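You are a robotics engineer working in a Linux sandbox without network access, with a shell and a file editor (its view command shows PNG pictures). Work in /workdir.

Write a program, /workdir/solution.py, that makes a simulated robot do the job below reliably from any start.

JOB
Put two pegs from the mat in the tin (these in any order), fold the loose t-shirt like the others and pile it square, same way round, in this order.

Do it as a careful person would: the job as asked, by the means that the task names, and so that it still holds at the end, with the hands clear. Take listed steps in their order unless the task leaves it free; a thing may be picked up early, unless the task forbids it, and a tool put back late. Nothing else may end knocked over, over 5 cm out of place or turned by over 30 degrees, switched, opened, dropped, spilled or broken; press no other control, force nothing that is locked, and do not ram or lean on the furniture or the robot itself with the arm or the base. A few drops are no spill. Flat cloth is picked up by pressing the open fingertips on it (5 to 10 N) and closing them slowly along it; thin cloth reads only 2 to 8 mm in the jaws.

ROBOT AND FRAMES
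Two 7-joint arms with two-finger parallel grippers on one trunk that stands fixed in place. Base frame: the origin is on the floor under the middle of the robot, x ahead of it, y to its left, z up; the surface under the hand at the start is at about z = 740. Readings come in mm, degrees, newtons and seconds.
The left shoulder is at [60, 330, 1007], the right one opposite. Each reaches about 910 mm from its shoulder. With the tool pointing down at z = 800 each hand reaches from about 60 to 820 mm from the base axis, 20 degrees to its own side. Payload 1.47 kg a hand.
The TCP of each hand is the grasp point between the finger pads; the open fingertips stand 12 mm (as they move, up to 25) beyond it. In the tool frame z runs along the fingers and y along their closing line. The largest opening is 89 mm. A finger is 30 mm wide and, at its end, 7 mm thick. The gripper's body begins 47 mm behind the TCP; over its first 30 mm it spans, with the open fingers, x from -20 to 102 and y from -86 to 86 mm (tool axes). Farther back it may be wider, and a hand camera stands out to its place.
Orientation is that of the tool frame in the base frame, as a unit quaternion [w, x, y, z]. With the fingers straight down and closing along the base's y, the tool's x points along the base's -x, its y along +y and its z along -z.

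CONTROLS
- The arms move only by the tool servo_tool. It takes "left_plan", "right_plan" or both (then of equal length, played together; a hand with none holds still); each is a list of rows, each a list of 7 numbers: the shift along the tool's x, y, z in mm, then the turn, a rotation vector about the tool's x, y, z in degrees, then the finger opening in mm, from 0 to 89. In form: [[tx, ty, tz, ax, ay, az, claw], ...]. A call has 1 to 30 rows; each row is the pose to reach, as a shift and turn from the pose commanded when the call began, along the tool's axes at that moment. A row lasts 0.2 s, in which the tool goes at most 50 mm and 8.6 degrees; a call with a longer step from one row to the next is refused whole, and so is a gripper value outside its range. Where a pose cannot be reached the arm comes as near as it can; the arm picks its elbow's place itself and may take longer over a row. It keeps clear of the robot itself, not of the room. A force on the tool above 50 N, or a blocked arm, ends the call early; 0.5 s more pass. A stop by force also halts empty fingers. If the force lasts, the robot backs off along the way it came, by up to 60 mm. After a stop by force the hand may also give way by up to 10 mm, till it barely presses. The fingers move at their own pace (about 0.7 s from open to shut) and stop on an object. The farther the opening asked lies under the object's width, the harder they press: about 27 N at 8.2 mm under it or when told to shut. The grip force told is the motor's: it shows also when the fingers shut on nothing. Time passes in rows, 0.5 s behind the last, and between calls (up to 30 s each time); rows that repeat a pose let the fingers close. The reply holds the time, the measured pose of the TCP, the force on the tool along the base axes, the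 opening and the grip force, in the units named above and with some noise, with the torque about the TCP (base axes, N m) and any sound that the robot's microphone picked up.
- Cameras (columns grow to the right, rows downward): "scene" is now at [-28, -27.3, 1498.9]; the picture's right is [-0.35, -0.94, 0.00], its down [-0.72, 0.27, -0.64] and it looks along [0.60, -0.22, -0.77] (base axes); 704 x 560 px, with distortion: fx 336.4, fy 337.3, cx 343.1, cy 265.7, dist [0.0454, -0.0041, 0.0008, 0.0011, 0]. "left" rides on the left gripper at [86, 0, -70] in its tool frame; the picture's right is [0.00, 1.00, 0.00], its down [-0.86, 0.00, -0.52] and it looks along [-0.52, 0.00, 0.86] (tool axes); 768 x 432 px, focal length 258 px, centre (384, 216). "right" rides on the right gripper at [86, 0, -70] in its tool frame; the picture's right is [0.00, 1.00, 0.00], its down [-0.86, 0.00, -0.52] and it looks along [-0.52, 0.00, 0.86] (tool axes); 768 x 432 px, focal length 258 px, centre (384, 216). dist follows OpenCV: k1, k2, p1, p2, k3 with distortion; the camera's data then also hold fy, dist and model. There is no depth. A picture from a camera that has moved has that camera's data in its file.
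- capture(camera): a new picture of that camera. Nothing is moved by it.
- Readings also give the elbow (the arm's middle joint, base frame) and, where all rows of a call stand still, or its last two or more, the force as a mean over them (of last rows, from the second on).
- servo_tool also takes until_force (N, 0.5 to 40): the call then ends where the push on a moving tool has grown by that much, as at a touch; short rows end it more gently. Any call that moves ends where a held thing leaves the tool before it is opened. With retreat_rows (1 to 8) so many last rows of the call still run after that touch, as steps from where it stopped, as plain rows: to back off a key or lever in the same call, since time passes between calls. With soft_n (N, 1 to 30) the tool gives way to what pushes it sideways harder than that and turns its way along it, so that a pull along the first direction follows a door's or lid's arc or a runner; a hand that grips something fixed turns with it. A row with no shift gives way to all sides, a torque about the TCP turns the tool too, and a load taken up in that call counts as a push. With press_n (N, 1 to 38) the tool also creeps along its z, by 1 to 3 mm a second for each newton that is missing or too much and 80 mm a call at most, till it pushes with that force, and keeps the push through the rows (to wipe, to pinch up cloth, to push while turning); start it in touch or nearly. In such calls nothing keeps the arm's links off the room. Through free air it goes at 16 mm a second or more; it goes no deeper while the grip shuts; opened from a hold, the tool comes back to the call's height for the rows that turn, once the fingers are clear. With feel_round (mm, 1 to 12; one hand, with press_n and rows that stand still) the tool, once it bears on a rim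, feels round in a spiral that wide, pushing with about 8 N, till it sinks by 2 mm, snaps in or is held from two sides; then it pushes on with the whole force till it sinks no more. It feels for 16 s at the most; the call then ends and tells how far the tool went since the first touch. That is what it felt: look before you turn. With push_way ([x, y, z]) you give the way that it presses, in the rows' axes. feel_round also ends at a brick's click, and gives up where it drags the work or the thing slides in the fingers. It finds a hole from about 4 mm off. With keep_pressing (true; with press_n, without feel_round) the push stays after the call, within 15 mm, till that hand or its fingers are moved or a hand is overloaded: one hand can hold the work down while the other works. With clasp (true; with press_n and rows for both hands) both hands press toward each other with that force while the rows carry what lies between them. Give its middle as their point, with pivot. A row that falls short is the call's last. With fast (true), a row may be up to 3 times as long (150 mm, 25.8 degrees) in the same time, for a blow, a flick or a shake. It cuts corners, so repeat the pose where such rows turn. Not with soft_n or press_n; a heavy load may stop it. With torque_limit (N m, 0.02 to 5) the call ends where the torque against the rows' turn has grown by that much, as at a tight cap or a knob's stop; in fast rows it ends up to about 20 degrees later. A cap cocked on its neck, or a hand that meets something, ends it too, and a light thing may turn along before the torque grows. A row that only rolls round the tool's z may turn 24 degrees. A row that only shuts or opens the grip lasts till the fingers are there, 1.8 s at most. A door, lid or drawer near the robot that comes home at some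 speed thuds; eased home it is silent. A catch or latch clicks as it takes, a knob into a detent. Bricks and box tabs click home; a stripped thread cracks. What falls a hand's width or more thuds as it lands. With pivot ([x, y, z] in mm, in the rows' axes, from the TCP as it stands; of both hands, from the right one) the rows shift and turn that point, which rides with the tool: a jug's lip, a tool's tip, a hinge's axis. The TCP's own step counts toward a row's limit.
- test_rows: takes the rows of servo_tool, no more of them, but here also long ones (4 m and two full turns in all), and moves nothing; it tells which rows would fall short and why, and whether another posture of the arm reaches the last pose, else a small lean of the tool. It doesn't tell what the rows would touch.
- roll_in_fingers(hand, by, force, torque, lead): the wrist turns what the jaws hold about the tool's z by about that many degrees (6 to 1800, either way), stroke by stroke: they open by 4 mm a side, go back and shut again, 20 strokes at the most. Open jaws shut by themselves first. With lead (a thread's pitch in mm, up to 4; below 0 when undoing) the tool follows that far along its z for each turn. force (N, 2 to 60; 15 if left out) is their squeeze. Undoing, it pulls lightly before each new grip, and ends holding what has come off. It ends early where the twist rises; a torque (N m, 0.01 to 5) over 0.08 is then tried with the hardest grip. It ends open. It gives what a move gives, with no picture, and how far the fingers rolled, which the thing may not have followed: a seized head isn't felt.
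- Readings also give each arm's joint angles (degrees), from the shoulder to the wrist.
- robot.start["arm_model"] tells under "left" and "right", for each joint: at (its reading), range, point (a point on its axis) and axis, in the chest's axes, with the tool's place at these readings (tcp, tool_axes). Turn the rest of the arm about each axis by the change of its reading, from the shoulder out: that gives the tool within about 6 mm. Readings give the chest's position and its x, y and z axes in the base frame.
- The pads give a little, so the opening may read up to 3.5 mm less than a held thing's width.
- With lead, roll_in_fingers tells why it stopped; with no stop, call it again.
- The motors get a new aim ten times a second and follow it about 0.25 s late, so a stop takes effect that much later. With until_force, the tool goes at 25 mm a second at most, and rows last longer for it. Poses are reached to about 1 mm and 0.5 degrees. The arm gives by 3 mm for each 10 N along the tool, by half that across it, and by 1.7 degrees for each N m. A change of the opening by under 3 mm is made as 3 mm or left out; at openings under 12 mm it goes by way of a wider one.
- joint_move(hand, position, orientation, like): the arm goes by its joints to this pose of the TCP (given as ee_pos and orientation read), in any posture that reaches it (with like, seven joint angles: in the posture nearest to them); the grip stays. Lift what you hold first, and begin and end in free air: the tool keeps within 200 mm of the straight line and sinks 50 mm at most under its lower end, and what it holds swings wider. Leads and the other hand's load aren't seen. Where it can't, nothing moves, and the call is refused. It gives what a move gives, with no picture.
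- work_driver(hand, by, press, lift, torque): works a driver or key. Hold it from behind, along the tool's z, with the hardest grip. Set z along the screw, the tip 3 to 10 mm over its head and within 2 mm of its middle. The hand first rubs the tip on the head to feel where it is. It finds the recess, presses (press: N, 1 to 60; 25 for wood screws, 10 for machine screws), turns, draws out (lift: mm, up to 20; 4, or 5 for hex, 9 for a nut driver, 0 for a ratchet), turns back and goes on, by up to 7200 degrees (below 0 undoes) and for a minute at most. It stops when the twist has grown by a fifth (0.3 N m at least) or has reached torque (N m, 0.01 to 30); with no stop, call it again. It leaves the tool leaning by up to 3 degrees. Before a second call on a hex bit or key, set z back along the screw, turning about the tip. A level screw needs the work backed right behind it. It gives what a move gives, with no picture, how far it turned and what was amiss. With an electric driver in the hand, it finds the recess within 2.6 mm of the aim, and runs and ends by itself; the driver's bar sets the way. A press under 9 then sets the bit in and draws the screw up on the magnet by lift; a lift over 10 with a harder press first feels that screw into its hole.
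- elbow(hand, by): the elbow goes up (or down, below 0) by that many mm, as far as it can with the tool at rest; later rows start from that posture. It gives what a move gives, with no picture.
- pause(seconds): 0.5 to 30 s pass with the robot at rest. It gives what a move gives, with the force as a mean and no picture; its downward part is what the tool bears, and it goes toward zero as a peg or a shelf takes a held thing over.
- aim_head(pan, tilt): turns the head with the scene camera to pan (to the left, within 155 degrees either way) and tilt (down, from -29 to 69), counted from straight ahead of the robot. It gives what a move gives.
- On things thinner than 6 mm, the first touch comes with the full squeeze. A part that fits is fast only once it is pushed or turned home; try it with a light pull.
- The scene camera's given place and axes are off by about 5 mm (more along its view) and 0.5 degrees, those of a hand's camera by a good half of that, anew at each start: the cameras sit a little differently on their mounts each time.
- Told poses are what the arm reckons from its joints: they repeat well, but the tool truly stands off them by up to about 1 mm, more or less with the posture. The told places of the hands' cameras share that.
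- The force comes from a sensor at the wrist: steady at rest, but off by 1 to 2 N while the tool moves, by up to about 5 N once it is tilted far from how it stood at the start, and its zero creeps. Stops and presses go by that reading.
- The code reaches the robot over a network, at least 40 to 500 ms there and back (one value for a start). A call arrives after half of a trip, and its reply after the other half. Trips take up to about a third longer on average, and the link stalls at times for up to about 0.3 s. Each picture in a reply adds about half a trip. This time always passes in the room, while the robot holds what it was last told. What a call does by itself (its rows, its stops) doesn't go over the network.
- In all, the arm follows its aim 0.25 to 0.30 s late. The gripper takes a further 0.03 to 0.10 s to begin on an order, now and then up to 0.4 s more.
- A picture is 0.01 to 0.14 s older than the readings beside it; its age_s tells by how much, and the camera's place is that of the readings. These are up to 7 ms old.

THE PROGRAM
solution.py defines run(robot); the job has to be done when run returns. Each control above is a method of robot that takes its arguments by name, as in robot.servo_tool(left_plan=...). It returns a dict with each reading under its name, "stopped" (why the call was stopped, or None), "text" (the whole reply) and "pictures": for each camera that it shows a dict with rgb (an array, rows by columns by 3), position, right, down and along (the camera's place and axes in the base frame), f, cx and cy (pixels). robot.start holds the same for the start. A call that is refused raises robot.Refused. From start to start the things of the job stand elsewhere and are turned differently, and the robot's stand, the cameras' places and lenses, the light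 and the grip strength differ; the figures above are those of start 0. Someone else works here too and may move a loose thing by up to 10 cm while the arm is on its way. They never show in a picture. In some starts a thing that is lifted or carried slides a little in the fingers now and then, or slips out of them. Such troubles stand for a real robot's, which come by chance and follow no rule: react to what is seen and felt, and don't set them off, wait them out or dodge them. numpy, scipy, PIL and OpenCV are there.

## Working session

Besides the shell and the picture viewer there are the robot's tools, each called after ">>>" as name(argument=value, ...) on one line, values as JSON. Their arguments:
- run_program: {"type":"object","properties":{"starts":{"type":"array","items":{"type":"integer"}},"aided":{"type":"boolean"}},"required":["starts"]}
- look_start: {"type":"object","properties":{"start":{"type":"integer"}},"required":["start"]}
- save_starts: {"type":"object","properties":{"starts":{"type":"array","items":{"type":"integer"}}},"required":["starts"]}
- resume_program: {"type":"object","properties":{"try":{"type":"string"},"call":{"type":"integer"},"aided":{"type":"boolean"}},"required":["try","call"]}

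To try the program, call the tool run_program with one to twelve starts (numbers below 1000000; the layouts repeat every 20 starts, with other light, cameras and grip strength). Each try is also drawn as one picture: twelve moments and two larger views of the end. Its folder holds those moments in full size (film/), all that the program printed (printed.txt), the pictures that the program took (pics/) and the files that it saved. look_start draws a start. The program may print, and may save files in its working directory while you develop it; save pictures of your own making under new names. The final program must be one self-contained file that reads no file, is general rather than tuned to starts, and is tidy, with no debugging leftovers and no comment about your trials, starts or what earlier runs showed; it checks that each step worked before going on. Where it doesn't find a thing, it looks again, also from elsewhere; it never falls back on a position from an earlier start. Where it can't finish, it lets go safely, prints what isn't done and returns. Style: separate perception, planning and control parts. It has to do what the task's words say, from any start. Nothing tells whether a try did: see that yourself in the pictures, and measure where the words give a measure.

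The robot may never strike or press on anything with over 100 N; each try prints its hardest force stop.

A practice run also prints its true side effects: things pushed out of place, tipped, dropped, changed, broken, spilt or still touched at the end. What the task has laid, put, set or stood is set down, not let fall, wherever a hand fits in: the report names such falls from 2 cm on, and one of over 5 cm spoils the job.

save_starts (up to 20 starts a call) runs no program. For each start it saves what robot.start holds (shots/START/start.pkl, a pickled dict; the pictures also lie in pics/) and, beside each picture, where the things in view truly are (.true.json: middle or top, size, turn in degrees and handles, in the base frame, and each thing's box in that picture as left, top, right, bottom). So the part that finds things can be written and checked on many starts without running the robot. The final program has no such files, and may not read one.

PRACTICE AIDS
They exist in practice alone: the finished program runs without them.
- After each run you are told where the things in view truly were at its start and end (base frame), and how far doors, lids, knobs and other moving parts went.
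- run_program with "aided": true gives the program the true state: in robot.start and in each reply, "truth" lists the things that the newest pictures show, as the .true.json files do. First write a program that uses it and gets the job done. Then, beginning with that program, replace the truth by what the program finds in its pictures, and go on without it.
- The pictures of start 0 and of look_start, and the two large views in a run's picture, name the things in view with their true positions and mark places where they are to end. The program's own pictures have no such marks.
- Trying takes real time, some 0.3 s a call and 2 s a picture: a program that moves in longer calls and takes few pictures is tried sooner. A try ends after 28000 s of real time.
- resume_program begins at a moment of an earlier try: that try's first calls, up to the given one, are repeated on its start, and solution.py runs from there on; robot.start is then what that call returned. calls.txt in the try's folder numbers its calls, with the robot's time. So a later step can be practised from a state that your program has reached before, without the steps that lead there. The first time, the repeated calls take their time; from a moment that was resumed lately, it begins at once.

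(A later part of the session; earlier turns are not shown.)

```bash
cd /workdir; cat parts/1_geometry.py parts/2_*.py
```

```text
"""Puts two pegs in the tin, then spreads, folds and piles the loose t-shirt.

Lengths are in mm, angles in degrees, places in the robot's base frame.
"""
import contextlib
import math
from collections import namedtuple

import cv2
import numpy as np
from scipy import ndimage
from scipy.spatial.transform import Rotation

HANDS = ("left", "right")
SIDE = {"left": 1.0, "right": -1.0}
SHOULDER = {"left": np.array([60.0, 330.0, 1007.0]), "right": np.array([60.0, -330.0, 1007.0])}
TABLE_Z = 740.0
TABLE_NEAR, TABLE_LEFT, TABLE_RIGHT = 280.0, 175.0, -1020.0
BOARD_TOP = 8.0
TIN_RIM = 48.0
PEG_TOP = 22.0
PEG_SIZE = np.array([18.0, 74.0])

# Half of a flat t-shirt as (u, v): u runs across it, v from the top of the collar to the hem.
SHIRT_HALF = np.array([(0, 17), (20, 15), (40, 9), (57, 0), (148, 43), (268, 120), (216, 214), (177, 204),
                       (174, 490), (0, 490)], float)
NECK, SLEEVE_TIP, SLEEVE_FOOT, ARMPIT, HEM_END = SHIRT_HALF[[3, 5, 6, 7, 8]]
PRINT_V = 118.0


class Mishap(Exception):
    """A step did not go as planned, so the scene has to be looked at again."""


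# ------------------------------------------------------------------ geometry

def unit(v):
    v = np.asarray(v, float)
    return v / max(np.linalg.norm(v), 1e-9)


def length(v):
    return float(np.linalg.norm(v))


def way(angle):
    return np.array([math.cos(math.radians(angle)), math.sin(math.radians(angle))])


def heading(v):
    return math.degrees(math.atan2(v[1], v[0]))


def wrap(angle, period=360.0):
    return (angle + period / 2) % period - period / 2


def across(v):
    return np.array([-v[1], v[0]])


def at(xy, z):
    return np.array([xy[0], xy[1], z], float)


class Frame:
    """A place and a heading on the table: v runs along the heading, u to its left."""

    def __init__(self, origin, angle):
        self.origin, self.angle = np.asarray(origin, float), float(angle)
        self.v = way(angle)
        self.u = across(self.v)

    def world(self, uv):
        return self.origin + np.asarray(uv, float) @ np.array([self.u, self.v])

    def local(self, xy):
        return (np.asarray(xy, float) - self.origin) @ np.array([self.u, self.v]).T


Box = namedtuple("Box", "frame width depth")


def box_corners(box, margin=0.0):
    half = np.array([box.width / 2 + margin, box.depth / 2 + margin])
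    return box.frame.world(half * [(-1, -1), (1, -1), (1, 1), (-1, 1)])


def gap_to(box, points):
    """How far points lie outside a box."""
    beyond = np.abs(box.frame.local(points)) - (box.width / 2, box.depth / 2)
    return np.linalg.norm(np.maximum(beyond, 0), axis=-1)


def bounding_box(points, near_angle=None):
    """Smallest rectangle round the points, headed along its long side or nearest to a given angle."""
    centre, (depth, width), angle = cv2.minAreaRect(np.asarray(points, np.float32))
    turns = int(width > depth) if near_angle is None else round((near_angle - angle) / 90.0)
    if turns % 2:
        depth, width = width, depth
    return Box(Frame(centre, wrap(angle + 90.0 * turns)), width, depth)


def bulk_box(points, near_angle):
    """The rectangle that the points fill, leaving out small ends that stick out."""
    def box_at(angle):
        frame = Frame((0, 0), angle)
        low, high = np.percentile(frame.local(points), [1, 99], axis=0)
        return Box(Frame(frame.world((low + high) / 2), wrap(angle)), *((high - low) / 0.98))

    rough = bounding_box(points, near_angle).frame.angle
    return min((box_at(rough + turn) for turn in np.arange(-15, 15.1, 0.5)), key=lambda box: box.width * box.depth)


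# ---------------------------------------------------------------- perception

GRID_X, GRID_Y, CELL = 1000.0, 300.0, 2.0
GRID_SHAPE = (430, 700)
WOOD = np.array([165.0, 133.0, 94.0])

Pile = namedtuple("Pile", "frame width depth top")
Pattern = namedtuple("Pattern", "edge inside")
Fit = namedtuple("Fit", "frame error")


def to_world(cells):
    cells = np.asarray(cells, float)
    return np.stack([GRID_X - cells[..., 1] * CELL, GRID_Y - cells[..., 0] * CELL], -1)


def to_cells(points):
    points = np.asarray(points, float)
    return np.stack([(GRID_Y - points[..., 1]) / CELL, (GRID_X - points[..., 0]) / CELL], -1)


GRID = to_world(np.stack(np.meshgrid(np.arange(GRID_SHAPE[1]), np.arange(GRID_SHAPE[0])), -1))
ON_TABLE = (GRID[..., 0] > TABLE_NEAR + 4) & (GRID[..., 1] > TABLE_RIGHT + 6) & (GRID[..., 1] < TABLE_LEFT - 6)


def project(picture, points):
    """Pixels at which a hand camera shows these points."""
    d = np.asarray(points, float) - picture["position"]
    depth = np.maximum(d @ np.asarray(picture["along"]), 1e-3)
    x, y = d @ np.asarray(picture["right"]) / depth, d @ np.asarray(picture["down"]) / depth
    if "dist" in picture:
        k1, k2, p1, p2, k3 = picture["dist"]
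        r2 = np.minimum(x * x + y * y, 4.0)
        k = 1 + k1 * r2 + k2 * r2 ** 2 + k3 * r2 ** 3
        x, y = x * k + 2 * p1 * x * y + p2 * (r2 + 2 * x * x), y * k + p1 * (r2 + 2 * y * y) + 2 * p2 * x * y
    return np.stack([x * picture["f"] + picture["cx"], y * picture.get("fy", picture["f"]) + picture["cy"]], -1)


class View:
    """A picture as seen from straight above, true to scale at the height z, its colours balanced on the table's wood."""

    def __init__(self, picture, z):
        self.z, self.eye = z, np.asarray(picture["position"], float)
        pixels = project(picture, np.dstack([GRID, np.full(GRID_SHAPE, z)])).clip(-1e4, 1e4).astype(np.float32)
        self.rgb = cv2.remap(np.ascontiguousarray(picture["rgb"]), pixels, None, cv2.INTER_LINEAR)
        colours = cv2.GaussianBlur(self.rgb, (0, 0), 0.7).astype(np.float32)
        r, g, b = np.moveaxis(colours, -1, 0)
        wood = ON_TABLE & (r > 1.08 * g) & (r < 1.6 * g) & (g > 1.15 * b) & (b > 0.38 * r) & (r > 50)
        if wood.sum() > 2000:
            colours *= WOOD / np.median(colours[wood], 0)
        self.r, self.g, self.b = np.moveaxis(colours, -1, 0)

    def green(self):
        core = (self.g > 1.16 * self.r + 2) & (self.g > 1.02 * self.b)
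        return grown(core, 4) & (self.g > self.r)

    def blue(self):
        return (self.b > 1.2 * self.r + 8) & (self.b > 1.1 * self.g)

    def yellow(self):
        return (self.b < 0.47 * self.g) & (self.g > 0.62 * self.r) & (self.r > self.g) & (self.r > 70)

    def orange(self):
        return (self.r > 1.55 * self.g) & (self.r > 2 * self.b) & (self.r > 70)

    def light_green(self):
        return (self.g > 135) & (self.g > 1.12 * self.r) & (self.b < 0.66 * self.g)

    def pale(self):
        return (self.b > 0.74 * self.r) & (self.r > 0.9 * self.g) & (self.r > 100)

    def shown_at(self, points):
        """Where points at other heights appear in this view."""
        d = np.asarray(points, float) - self.eye
        return self.eye[:2] + d[..., :2] * (self.z - self.eye[2]) / d[..., 2:]


def disc(radius):
    size = 2 * int(round(radius / CELL)) + 1
    return cv2.getStructuringElement(cv2.MORPH_ELLIPSE, (size, size))


def grown(mask, radius):
    return cv2.dilate(mask.astype(np.uint8), disc(radius)) > 0


def shrunk(mask, radius):
    return cv2.erode(mask.astype(np.uint8), disc(radius)) > 0


def opened(mask, radius):
    return grown(shrunk(mask, radius), radius)


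def blobs(mask, least_area):
    """The connected parts of a mask, largest first."""
    labels, _ = ndimage.label(mask)
    areas = np.bincount(labels.ravel())[1:] * CELL ** 2
    return [labels == i + 1 for i in np.argsort(-areas) if areas[i] >= least_area]


def hull_mask(points):
    mask = np.zeros(GRID_SHAPE, np.uint8)
    cv2.fillConvexPoly(mask, cv2.convexHull(np.round(to_cells(points)).astype(np.int32)), 1)
    return mask > 0


def outline(mask):
    contours, _ = cv2.findContours(mask.astype(np.uint8), cv2.RETR_EXTERNAL, cv2.CHAIN_APPROX_NONE)
    return to_world(max(contours, key=len)[:, 0])


def sample(image, points):
    cells = to_cells(points)
    return ndimage.map_coordinates(image, [cells[..., 1], cells[..., 0]], order=1, mode="nearest")


def signed_distance(mask):
    """Distance to the mask's edge, below zero inside it."""
    inside, outside = (cv2.distanceTransform(m.astype(np.uint8), cv2.DIST_L2, 5) for m in (mask, ~mask))
    return np.where(mask, 0.5 - inside, outside - 0.5) * CELL


def find_tin(picture):
    view = View(picture, TABLE_Z + TIN_RIM)
    for blob in blobs(opened(view.yellow(), 2), 3500):
        box = bounding_box(GRID[blob], 0.0)
        if 100 < box.width < 150 and 100 < box.depth < 150:
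            return box
    return None


def peg_among(points):
    """Which of the points lie in the peg-sized window that holds the most of them and cuts through the fewest."""
    windows = []
    for angle in range(0, 180, 5):
        local = Frame((0, 0), angle).local(points)
        beyond = (np.abs(local[None] - local[::3, None]) - PEG_SIZE / 2).max(-1)
        scores = 3 * (beyond < 3).sum(1) - 2 * (beyond < 9).sum(1)
        windows.append((scores.max(), beyond[scores.argmax()] < 3))
    return max(windows, key=lambda window: window[0])[1]


def find_pegs(picture):
    """Takes one peg after the other out of what is blue, so that pegs that touch are told apart."""
    blue = View(picture, TABLE_Z + PEG_TOP).blue() & ON_TABLE
    pegs = []
    for blob in blobs(grown(blue, 4), 700):
        points = GRID[blob & blue]
        while 400 < len(points) * CELL ** 2 < 8000:
            peg = bounding_box(points[peg_among(points)])
            pegs.append(peg)
            points = points[gap_to(peg, points) > 3]
    return [peg for peg in pegs if peg.depth > 45]


def cloth_blobs(view, pile=None):
    """Outlines of green cloth with their prints filled in, leaving out the pile if it is given."""
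    mask = view.green()
    if pile is not None:
        corners = box_corners(pile, 12.0)
        mask &= ~hull_mask(view.shown_at([at(c, z) for c in corners for z in (TABLE_Z + BOARD_TOP, pile.top)]))
    return [ndimage.binary_fill_holes(blob) for blob in blobs(opened(mask, 2), 2500)]


def find_motif(view, mask):
    """Middle of what shows of the orange and light green motif on the shirt's chest."""
    found = blobs(grown(view.orange() | view.light_green(), 4) & mask, 500)
    return GRID[found[0]].mean(0) if found else None


def find_folded(picture, z):
    """The folded shirt that lies on the pale board: its box, headed to the collar, and its motif."""
    view = View(picture, z)
    for mask in cloth_blobs(view):
        motif = find_motif(view, mask)
        lettering = view.pale() & shrunk(mask, 4)
        on_board = (view.pale() & ON_TABLE)[grown(mask, 16) & ~grown(mask, 8)].mean() > 0.3
        if on_board and motif is not None and lettering.any():
            return bulk_box(GRID[mask], heading(motif - np.median(GRID[lettering], 0))), at(motif, z)
    return None


def find_board(picture, near):
    """The pale board under the pile, headed like the frame `near`, which has to be roughly on it."""
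    view = View(picture, TABLE_Z + BOARD_TOP)
    cloth = ndimage.binary_fill_holes(opened(view.green(), 2))
    around = (np.linalg.norm(GRID - near.origin, axis=2) < 330) & ON_TABLE & ~cloth
    margins = [blob for blob in blobs(opened(view.pale() & around, 2), 500) if (blob & grown(cloth, 14)).any()]
    box = bounding_box(GRID[np.any(margins, 0)], near.angle) if margins else None
    return box if box and 200 < box.width < 300 and 260 < box.depth < 360 else None


def crossing(eyes, points):
    """The point nearest to the lines of sight from the eyes through the points."""
    normals = [np.eye(3) - np.outer(unit(p - e), unit(p - e)) for e, p in zip(eyes, points)]
    return np.linalg.solve(sum(normals), sum(n @ e for n, e in zip(normals, eyes)))


def tip_at(mask, point, radius=40.0):
    """A point of the outline with the direction that leads into the cloth."""
    cloth = GRID[mask]
    return point, unit(cloth[np.linalg.norm(cloth - point, axis=1) < radius].mean(0) - point)


def sharp_tips(mask):
    """Corners that stick out of the cloth's outline, sharpest first."""
    edge = outline(mask)
    fill = sum(sample(cv2.filter2D(mask.astype(np.float32), -1, disc(r) / disc(r).sum()), edge) for r in (20, 40))
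    tips = []
    for point in edge[np.argsort(fill)]:
        if len(tips) < 6 and all(length(point - tip) > 50 for tip in tips):
            tips.append(point)
    return [tip_at(mask, tip) for tip in tips]


def farthest_tip(mask, origin):
    edge = outline(mask)
    return tip_at(mask, edge[np.argmax(np.linalg.norm(edge - origin, axis=1))])


def outermost(mask, outward):
    edge = outline(mask)
    reach = edge @ unit(outward)
    return edge[reach > reach.max() - 3].mean(0)


def find_hem(mask):
    """The shirt's frame if the far end of the cloth is straight and square and as wide as its hem."""
    left, right = outermost(mask, (1, 1)), outermost(mask, (1, -1))
    end, half = Frame((left + right) / 2, heading(left - right) - 90), length(left - right) / 2
    u, v = end.local(outline(mask)).T
    edge, flanks = v[(np.abs(u) < half - 25) & (v > -100)], np.abs(u[(v < -30) & (v > -90)])
    if 140 < half < 190 and abs(end.angle) < 14 and edge.size and flanks.size:
        if -20 < edge.min() and edge.max() < 32 and 140 < flanks.min() and flanks.max() < 196:
            return Frame(end.world((0, np.median(edge) - HEM_END[1])), end.angle)
    return None


def both_halves(points):
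    points = np.asarray(points, float)
    return np.vstack([points * [-1, 1], points])


def along_edge(corners, count):
    return np.vstack([np.linspace(a, b, count) for a, b in zip(corners, corners[1:])])


def flank_pattern(side):
    """A sleeve and the side seam below it."""
    edge = np.vstack([along_edge([(205, 80), SLEEVE_TIP, SLEEVE_FOOT, ARMPIT], 5), along_edge([(177, 220), (175, 390)], 12)])
    return Pattern(edge * (side, 1), np.array([(200, 150), (150, 120), (140, 260), (155, 340)]) * (side, 1))


TOP_EDGE = along_edge(SHIRT_HALF[1:4], 3)
TRUNK = both_halves([(60, v) for v in (80, 180, 280, 380)])
BODY = Pattern(both_halves(np.vstack([TOP_EDGE, along_edge([NECK, SHIRT_HALF[4]], 8), along_edge([(176, 235), (175, 420)], 12)])), TRUNK)
STRIP = Pattern(both_halves(np.vstack([TOP_EDGE, along_edge([NECK, (90, 16)], 3), along_edge([(108, 60), (108, 430)], 14)])), TRUNK)


def misfit(distance, pattern, poses):
    """Mean gap between a pattern and the cloth's outline; a pose is the place of the pattern's middle and its angle."""
    turn = np.radians(poses[:, 2:])

    def gaps(points):
        u, v = (points - pattern.edge.mean(0)).T
        x, y = poses[:, :1] + v * np.cos(turn) - u * np.sin(turn), poses[:, 1:2] + v * np.sin(turn) + u * np.cos(turn)
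        return sample(distance, np.stack([x, y], -1))

    return np.minimum(np.abs(gaps(pattern.edge)), 12).mean(1) + np.clip(gaps(pattern.inside), 0, 20).mean(1)


def fit_pattern(mask, pattern, frames):
    """The shirt's frame, near one of those given, in which the pattern fits the outline best, and the misfit."""
    distance, middle = signed_distance(mask), pattern.edge.mean(0)
    guesses = np.array([[*frame.world(middle), frame.angle] for frame in frames])
    steps = np.stack(np.meshgrid(*[np.arange(-2, 3)] * 3), -1).reshape(-1, 3) * [1, 1, 0.3]
    fits = []
    for pose in guesses[np.argsort(misfit(distance, pattern, guesses))[:8]]:
        for size in (4, 4, 2, 1, 0.5):
            poses = pose + steps * size
            errors = misfit(distance, pattern, poses)
            pose = poses[np.argmin(errors)]
        fits.append((errors.min(), tuple(pose)))
    error, (x, y, angle) = min(fits)
    return Fit(Frame(Frame((x, y), angle).world(-middle), wrap(angle)), error)


def find_body(mask, hem):
    """The frame of a shirt that lies at full length, fitted to its shoulders and sides since its hem may be turned under."""
    guesses = [Frame(hem.world((u, v)), hem.angle + turn) for u in (-20, 0, 20) for v in (-10, 10, 30, 50) for turn in (-4, 0, 4)]
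    frame, error = fit_pattern(mask, BODY, guesses)
    return frame if error < 5.5 and hem_length(mask, frame) > 435 else None


def hem_length(mask, frame):
    """How far the far end of the cloth lies from the top of the collar."""
    u, v = frame.local(outline(mask)).T
    end = v[(np.abs(u) < 85) & (v > 300)]
    return float(np.median(end)) if end.size else 0.0


def find_flank(mask, side):
    """Tries the armpit and a point of the side seam on all pairs of points of the outline that are as far apart."""
    edge = outline(mask)[::2]
    pairs = np.argwhere(np.abs(np.linalg.norm(edge[None] - edge[:, None], axis=2) - 176) < 2.5)
    seams = [Frame(edge[a], heading(edge[b] - edge[a])) for a, b in pairs]
    frames = [Frame(seam.world(-ARMPIT * (side, 1)), seam.angle) for seam in seams]
    return fit_pattern(mask, flank_pattern(side), frames) if frames else Fit(None, math.inf)


def is_face_up(view, mask, frame):
    motif = find_motif(view, mask)
    return motif is not None and length(frame.local(motif) - (0, PRINT_V)) < 50


def overhang(mask, box):
    """How far the cloth reaches beyond a box: to the left, far side, right and near side."""
    local = box.frame.local(outline(mask))
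    half = np.array([box.width, box.depth]) / 2
    return np.r_[local.max(0) - half, -local.min(0) - half]


def pack_fault(view, mask, pack, pile):
    """What is wrong with the folded shirt, if anything."""
    if abs(pack.width - pile.width) > 26 or abs(pack.depth - pile.depth) > 30:
        return "it measures %.0f by %.0f mm" % (pack.width, pack.depth)
    if overhang(mask, pack).max() > 17:
        return "something sticks out of it"
    leaves = pack.frame.local(GRID[view.light_green() & shrunk(mask, 10)])
    if len(leaves) * CELL ** 2 < 150 or abs(np.median(leaves[:, 0])) > 25:
        return "its collar does not show in the middle"
    return None
```

```bash
cd /workdir; cat parts/3_*.py parts/4_*.py
```

```text
# ------------------------------------------------------------------ planning

TOOL_DOWN = np.diag([1.0, -1.0, -1.0])
WRIST_NEAREST, WRIST_REACH = 180.0, 622.0
FOLD_HALF, FOLDED_LENGTH = 105.0, 478.0
PACK_X, BOARD_X = 648.0, 465.0
SHOULDER_INSET = 7.0

Grip = namedtuple("Grip", "spot inward opening lean", defaults=[None])


def lean_matrix(lean):
    return Rotation.from_rotvec([lean[1], -lean[0], 0.0], degrees=True).as_matrix()


def finger_axis(lean):
    return lean_matrix(lean) @ [0.0, 0.0, -1.0]


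def tool_matrix(yaw, lean):
    """The tool's axes when it is turned by `yaw` and its fingers then lean along the vector `lean`."""
    return lean_matrix(lean) @ Rotation.from_euler("z", yaw, degrees=True).as_matrix() @ TOOL_DOWN


def tip_length(opening):
    """How far the fingertips stand beyond the TCP."""
    return 25.0 - 13.0 * ((opening + 10.0) ** 2 - 100.0) / 9701.0


def wrist_distance(hand, point, lean):
    along = finger_axis(lean)
    d = point - 247.0 * along - SHOULDER[hand]
    axial = d @ along
    return math.hypot(length(d - axial * along) - 76.0, axial)


def reach_lean(hand, point, wish=(0.0, 0.0), beyond=0.0):
    """The lean nearest to the wish with which the TCP, or a point so far beyond it, gets to the point."""
    out = unit((point - SHOULDER[hand])[:2])

    def distance(lean):
        return wrist_distance(hand, point - beyond * finger_axis(lean), lean)

    if distance(wish) < WRIST_NEAREST:
        out = -out
    leans = [wish + angle * out for angle in range(0, 91, 3)]
    for lean in leans:
        if WRIST_NEAREST <= distance(lean) <= WRIST_REACH:
            return lean
    return min(leans, key=distance)


def natural_yaw(hand, point):
    return heading(np.asarray(point[:2]) - SHOULDER[hand][:2])


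def jaw_yaw(hand, point, closing, prefer=None):
    """A yaw within the wrist's range at which the jaws close along the heading `closing`."""
    middle = natural_yaw(hand, point)
    first = middle + wrap(closing + 90.0 - middle, 180.0)
    options = [yaw for yaw in (first - 180, first, first + 180) if abs(yaw - middle) < 135]
    return min(options, key=lambda yaw: abs(yaw - (middle if prefer is None else prefer)))


def pinch_posture(hand, grip):
    """Closing direction and lean that put both fingertips on the table at the grip; None if out of reach."""
    point = at(grip.spot, TABLE_Z + 25)
    if grip.lean is not None and wrist_distance(hand, point, grip.lean) <= WRIST_REACH:
        return grip.inward, grip.lean
    options = []
    for turn in range(-90, 90, 10):
        inward = way(heading(grip.inward) + turn)
        side = across(inward) * math.copysign(1, across(inward) @ (point - SHOULDER[hand])[:2])
        for angle in range(0, 52, 3):
            if wrist_distance(hand, point, angle * side) <= WRIST_REACH:
                options.append((angle + 0.5 * abs(turn), turn, inward, angle * side))
                break
    return min(options, key=lambda option: option[:2])[2:] if options else None


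def can_pinch(hand, grip, obstacles):
    """Whether the grip is on the table, in reach, and leaves the fingers clear of the boxes given."""
    posture = pinch_posture(hand, grip)
    if posture is None or grip.spot[0] < TABLE_NEAR + 5:
        return False
    closing, lean = posture
    tips = grip.spot + np.outer([-1, 1], closing) * (grip.opening / 2 + 4)
    knuckles = tips - unit(lean) * 50 * math.tan(math.radians(length(lean)))
    return all(gap_to(box, np.vstack([tips, knuckles])).min() > 18 for box in obstacles)


def peg_grip(peg, obstacles):
    """The place on a peg, in its own frame, at which the fingers stand freest, and how free that is."""
    finger = np.array([(side * u, v) for side in (1, -1) for u in (18, 26) for v in (-15, 0, 15)])

    def freedom(shift):
        return min([8.0] + [gap_to(box, peg.frame.world(finger + shift)).min() for box in obstacles]) - 0.1 * length(shift)

    shift = max((np.array([u, v]) for u in (0, -4, 4) for v in (0, -10, 10, -18, 18)), key=freedom)
    return shift, freedom(shift)


def tip_grip(tip, inset, opening):
    """A grip that gathers a corner of the cloth from its sides."""
    point, inward = tip
    return Grip(point + inset * inward, across(inward), opening)


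def corner_grip(mask, outward, inset, opening):
    """A grip that closes along the diagonal of the cloth's outermost corner in that direction."""
    return Grip(outermost(mask, outward) - inset * unit(outward), -unit(outward), opening)


def cuff_grip(frame, side, share):
    """A grip on a flat sleeve's cuff, that share of the way from its tip to its foot."""
    point = frame.world((SLEEVE_TIP + share * (SLEEVE_FOOT - SLEEVE_TIP)) * (side, 1))
    return tip_grip((point, unit(frame.world((200 * side, 145)) - point)), 23, 34)


def rumpled_sleeve_grip(mask, frame, side):
    edge = outline(mask & (GRID[..., 0] > TABLE_NEAR + 15))
    u, v = frame.local(edge).T
    return tip_grip(tip_at(mask, edge[np.argmax(side * u - 2 * np.maximum(np.abs(v - 145) - 75, 0))]), 17, 34)


def sleeve_grips(view, mask, obstacles):
    """Grips with which the shirt, laid toward the robot, comes to lie face down, and how far its hem then swings left.

    Where only the right hand can take hold, the other sleeve has to be found by letting the shirt hang.
    """
    fits = {side: find_flank(mask, side) for side in (1, -1)}
    seen = min(fits, key=lambda side: fits[side].error)
    frame, error = fits[seen]
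    if error > 7.5:
        return {}, 0.0
    if error > 4.0:
        return {"right": rumpled_sleeve_grip(mask, frame, seen)}, 0.0
    if sample(signed_distance(mask), frame.world([(-125 * seen, 80)]))[0] > 0:
        return {"right": cuff_grip(frame, seen, 0.0)}, 0.0
    wearers_left = 1 if is_face_up(view, mask, frame) else -1
    if wearers_left == seen:
        return {"right": cuff_grip(frame, seen, 0.0)}, 0.0
    right = rumpled_sleeve_grip(mask, frame, wearers_left)
    for share in (0.0, 0.35, 0.7, 1.0):
        left = cuff_grip(frame, seen, share)
        if left.spot[1] > right.spot[1] + 150 and can_pinch("left", left, obstacles):
            return {"right": right, "left": left}, 15.0 + 50.0 * share
    return {"right": right}, 0.0


def hem_grips(mask, frame, obstacles):
    """A grip on each end of the hem, or None if one of them is hemmed in."""
    grips = {hand: corner_grip(mask, SIDE[hand] * frame.u + frame.v, 20, 28.0) for hand in HANDS}
    for hand in HANDS:
        options = [grips[hand]._replace(spot=grips[hand].spot - SIDE[hand] * shift * frame.u) for shift in (0, 12, 24)]
        grips[hand] = next((grip for grip in options if can_pinch(hand, grip, obstacles)), None)
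    return grips if all(grips.values()) else None


def free_up_to(tin):
    """The y at which the free middle of the table ends on the left."""
    return float(box_corners(tin)[:, 1].min()) if tin is not None else -150.0


def lay_line(tin, pile, room):
    """The y along which the shirt is laid: between tin and pile, near the left hand, but with that much room to the tin."""
    left = free_up_to(tin)
    return min(left - room, max((left + box_corners(pile)[:, 1].max()) / 2, -340.0))


def shoulder_grips(mask, frame):
    """A grip on each shoulder of the strip, right on its corner, so that the collar beyond the grips stays stiff."""
    grips = {hand: corner_grip(mask & ON_TABLE, SIDE[hand] * frame.u - frame.v, SHOULDER_INSET, 26.0) for hand in HANDS}
    return {hand: grip._replace(lean=-20 * SIDE[hand] * across(grip.inward)) for hand, grip in grips.items()}


def pack_grips(pack, mask):
    """A grip on each end of the folded shirt's fold."""
    inward = {hand: unit(pack.frame.v - SIDE[hand] * pack.frame.u) for hand in HANDS}
    return {hand: tip_grip((outermost(mask, -inward[hand]), inward[hand]), 18, 44.0) for hand in HANDS}


def left_reach(y, z, lean):
    """The largest x at which the left hand's fingertips get to this y and z with that much lean."""
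    for x in range(750, 500, -5):
        tips = np.array([x, y, z])
        outward = lean * way(natural_yaw("left", tips))
        if wrist_distance("left", tips - finger_axis(outward) * tip_length(0), outward) <= WRIST_REACH:
            break
    return float(x)


def side_crease(frame, side):
    return Frame(frame.world((side * FOLD_HALF, 0)), frame.angle)


def side_fold(mask, frame, side, stretch, obstacles):
    """How far that stretch of a side reaches out, and a grip where it reaches farthest."""
    u, v = frame.local(outline(mask)).T
    reach = np.where((v > stretch[0]) & (v < stretch[1]), side * u, 0)
    along = np.clip(np.median(v[reach > reach.max() - 3]), 40, v.max() - 16)
    grips = [Grip(frame.world((side * (reach.max() - inset), along)), -side * frame.u, 26.0) for inset in (16, 28, 40, 52)]
    return reach.max(), next((grip for grip in grips if can_pinch("right", grip, obstacles)), grips[0])


def board_route(start, end):
    """Frames through which the board's near edge is drawn.

    The board keeps off the far side of the table's middle, and it turns only while it travels sideways.
    """
    turn, travel = wrap(end.angle - start.angle), abs(end.origin[1] - start.origin[1])
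    if travel < 6 * abs(turn):
        swung = Frame(start.world((-6 * turn, 0)), end.angle)
        return [swung] + board_route(swung, end)
    if travel < 200:
        return [end]
    inner, outer = sorted((start, end), key=lambda frame: -frame.origin[1])
    return [Frame(inner.origin - (4, 0.45 * travel), inner.angle + 0.35 * wrap(outer.angle - inner.angle)), end]


# ------------------------------------------------------------------- control

class Arms:
    """Moves the hands through poses given as place, yaw, lean and opening."""

    def __init__(self, robot):
        self.robot = robot
        self.reply = robot.start
        self.claw = {hand: self.gap(hand) for hand in HANDS}

    def position(self, hand):
        return np.array(self.reply[hand + "_ee_pos"], float)

    def matrix(self, hand):
        w, x, y, z = self.reply[hand + "_orientation"]
        return Rotation.from_quat([x, y, z, w]).as_matrix()

    def fingertips(self, hand):
        return self.position(hand) + self.matrix(hand)[:, 2] * tip_length(self.gap(hand))

    def gap(self, hand):
        return self.reply[hand + "_finger_gap"]

    def span(self):
        return length(self.fingertips("left") - self.fingertips("right"))

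    def holds(self, hand):
        return self.claw[hand] == 0 and self.gap(hand) > 1.0

    def state(self, hand):
        """x, y, z, yaw, lean along x, lean along y and opening."""
        m = self.matrix(hand)
        lean = unit(m[:2, 2]) * math.degrees(math.acos(np.clip(-m[2, 2], -1, 1)))
        yaw = heading((lean_matrix(lean).T @ m)[:, 0])
        rough = natural_yaw(hand, self.position(hand)) + SIDE[hand] * self.reply[hand + "_joint angles"][6]
        return np.r_[self.position(hand), rough + wrap(yaw - rough), lean, self.claw[hand]]

    def yaw(self, hand):
        return self.state(hand)[3]

    def picture(self, camera):
        return self.robot.capture(camera=camera)["pictures"][camera]

    def move(self, *legs, **options):
        """Goes through legs, each a dict of the hands' goals and maybe its least number of "rows"."""
        hands = [hand for hand in HANDS if any(hand in leg for leg in legs)]
        scale = 3.0 if options.get("fast") else 1.0
        now = {hand: self.state(hand) for hand in hands}
        holding = [hand for hand in HANDS if self.holds(hand)]
        path = []
        for leg in legs:
            goal = {hand: self._goal(hand, now[hand], **leg.get(hand, {})) for hand in hands}
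            count = leg.get("rows", 1)
            for change in (goal[hand] - now[hand] for hand in hands):
                turn = abs(change[3]) + length(change[4:6])
                count = max(count, math.ceil(length(change[:3]) / (49.0 * scale)), math.ceil(turn / (8.4 * scale)))
            path += [{hand: now[hand] + (goal[hand] - now[hand]) * (i + 1) / count for hand in hands} for i in range(count)]
            now = goal
        while path:
            part, path = path[:28], path[28:]
            plans = {hand + "_plan": self._rows(hand, [states[hand] for states in part]) for hand in hands}
            self.reply = self.robot.servo_tool(**plans, **options)
            self.claw.update({hand: part[-1][hand][6] for hand in hands})
            stopped = self.reply["stopped"]
            if any(self.claw[hand] == 0 and not self.holds(hand) for hand in holding):
                raise Mishap("something slipped out of the fingers")
            if stopped and "left the tool" in stopped:
                reached = np.argmin([sum(length(states[hand][:3] - self.position(hand)) for hand in hands) for states in part])
                path = part[reached:] + path
            elif stopped and "until_force" in options:
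                return
            elif stopped or "out of reach" in self.reply["text"]:
                raise Mishap(stopped or "a pose was out of reach")

    @staticmethod
    def _goal(hand, state, tcp=None, tips=None, yaw=None, lean=None, wish=(0.0, 0.0), claw=None):
        """A place is that of the TCP or of the fingertips; with no lean given the hand keeps as near the wish as it can."""
        goal = state.copy()
        if yaw is not None:
            goal[3] = yaw
        if claw is not None:
            goal[6] = claw
        if lean is not None:
            goal[4:6] = lean
        if tcp is not None or tips is not None:
            place, beyond = (np.asarray(tcp, float), 0.0) if tips is None else (tips, tip_length(goal[6]))
            if lean is None:
                goal[4:6] = reach_lean(hand, place, wish, beyond)
            goal[:3] = place - beyond * finger_axis(goal[4:6])
        return goal

    def _rows(self, hand, states):
        origin, axes = self.position(hand), self.matrix(hand)
        rows = []
        for s in states:
            turn = Rotation.from_matrix(axes.T @ tool_matrix(s[3], s[4:6])).as_rotvec(degrees=True)
            rows.append([float(v) for v in (*(axes.T @ (s[:3] - origin)), *turn, np.clip(s[6], 0, 89))])
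        return rows

    def swing_to(self, hand, tcp, yaw, lean):
        """Goes by the joints into the posture with the elbow up and the wrist in mid range."""
        out = natural_yaw(hand, tcp)
        like = [-SIDE[hand] * out, 0, 0, 100, 0, 70, SIDE[hand] * (yaw - out)]
        x, y, z, w = Rotation.from_matrix(tool_matrix(yaw, lean)).as_quat()
        self.reply = self.robot.joint_move(hand=hand, position=[float(v) for v in tcp],
                                           orientation=[float(v) for v in (w, x, y, z)], like=[float(v) for v in like])

    def untwist(self, hand):
        """Brings the elbow back up if it has wandered far to a side."""
        if abs(self.reply[hand + "_joint angles"][2]) > 70:
            state = self.state(hand)
            with contextlib.suppress(self.robot.Refused):
                self.swing_to(hand, state[:3], state[3], state[4:6])

    def shifted(self, hand, shift, **goal):
        """The goal that shifts a hand and keeps its lean."""
        return dict(tcp=self.position(hand) + shift, lean=self.state(hand)[4:6], **goal)

    def press(self, hand, force, *legs):
        """Goes through the legs while the hand pushes straight down."""
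        self.move(*legs, press_n=force, push_way=[float(v) for v in self.matrix(hand).T @ [0, 0, -1.0]])

    def pinch(self, grips, surface=TABLE_Z, prefer=None, anchored=True):
        """Presses the open fingertips on the cloth and closes them; if anchored, the inner finger stays put."""
        over, down, slide = {}, {}, {}
        for hand, grip in grips.items():
            inward, lean = pinch_posture(hand, grip)
            tilt = math.radians(length(lean))
            tips = at(grip.spot + unit(lean) * min(8.0, length(lean)), surface + 8 + 15 * math.sin(tilt))
            yaw = jaw_yaw(hand, tips, heading(inward), (prefer or {}).get(hand))
            over[hand] = dict(tips=tips + [0, 0, 70], yaw=yaw, lean=lean, claw=grip.opening)
            down[hand] = dict(tips=tips, lean=lean)
            slide[hand] = at(inward, 0) * (grip.opening / 2 if anchored else 1.5)
        self.move(over, {"rows": 1}, fast=True)
        self.move(down, {"rows": 1})
        for hand, grip in grips.items():
            closing = [{hand: self.shifted(hand, slide[hand] * share, claw=claw)}
                       for share, claw in ((0.25, grip.opening * 0.75), (0.5, max(grip.opening * 0.5, 12)), (1.0, 0))]
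            self.press(hand, 7, {"rows": 3}, *closing, {"rows": 1})
            if not self.holds(hand):
                raise Mishap("the %s hand caught no cloth" % hand)

    def let_go(self, hands, opening=28.0):
        """Opens the fingers and draws them back and up."""
        def back(hand, along, up):
            return dict(tips=self.fingertips(hand) - along * self.matrix(hand)[:, 2] + (0, 0, up), wish=self.state(hand)[4:6])

        self.move({hand: dict(claw=opening) for hand in hands}, {hand: back(hand, 30, 0) for hand in hands},
                  {hand: back(hand, 50, 25) for hand in hands})
```

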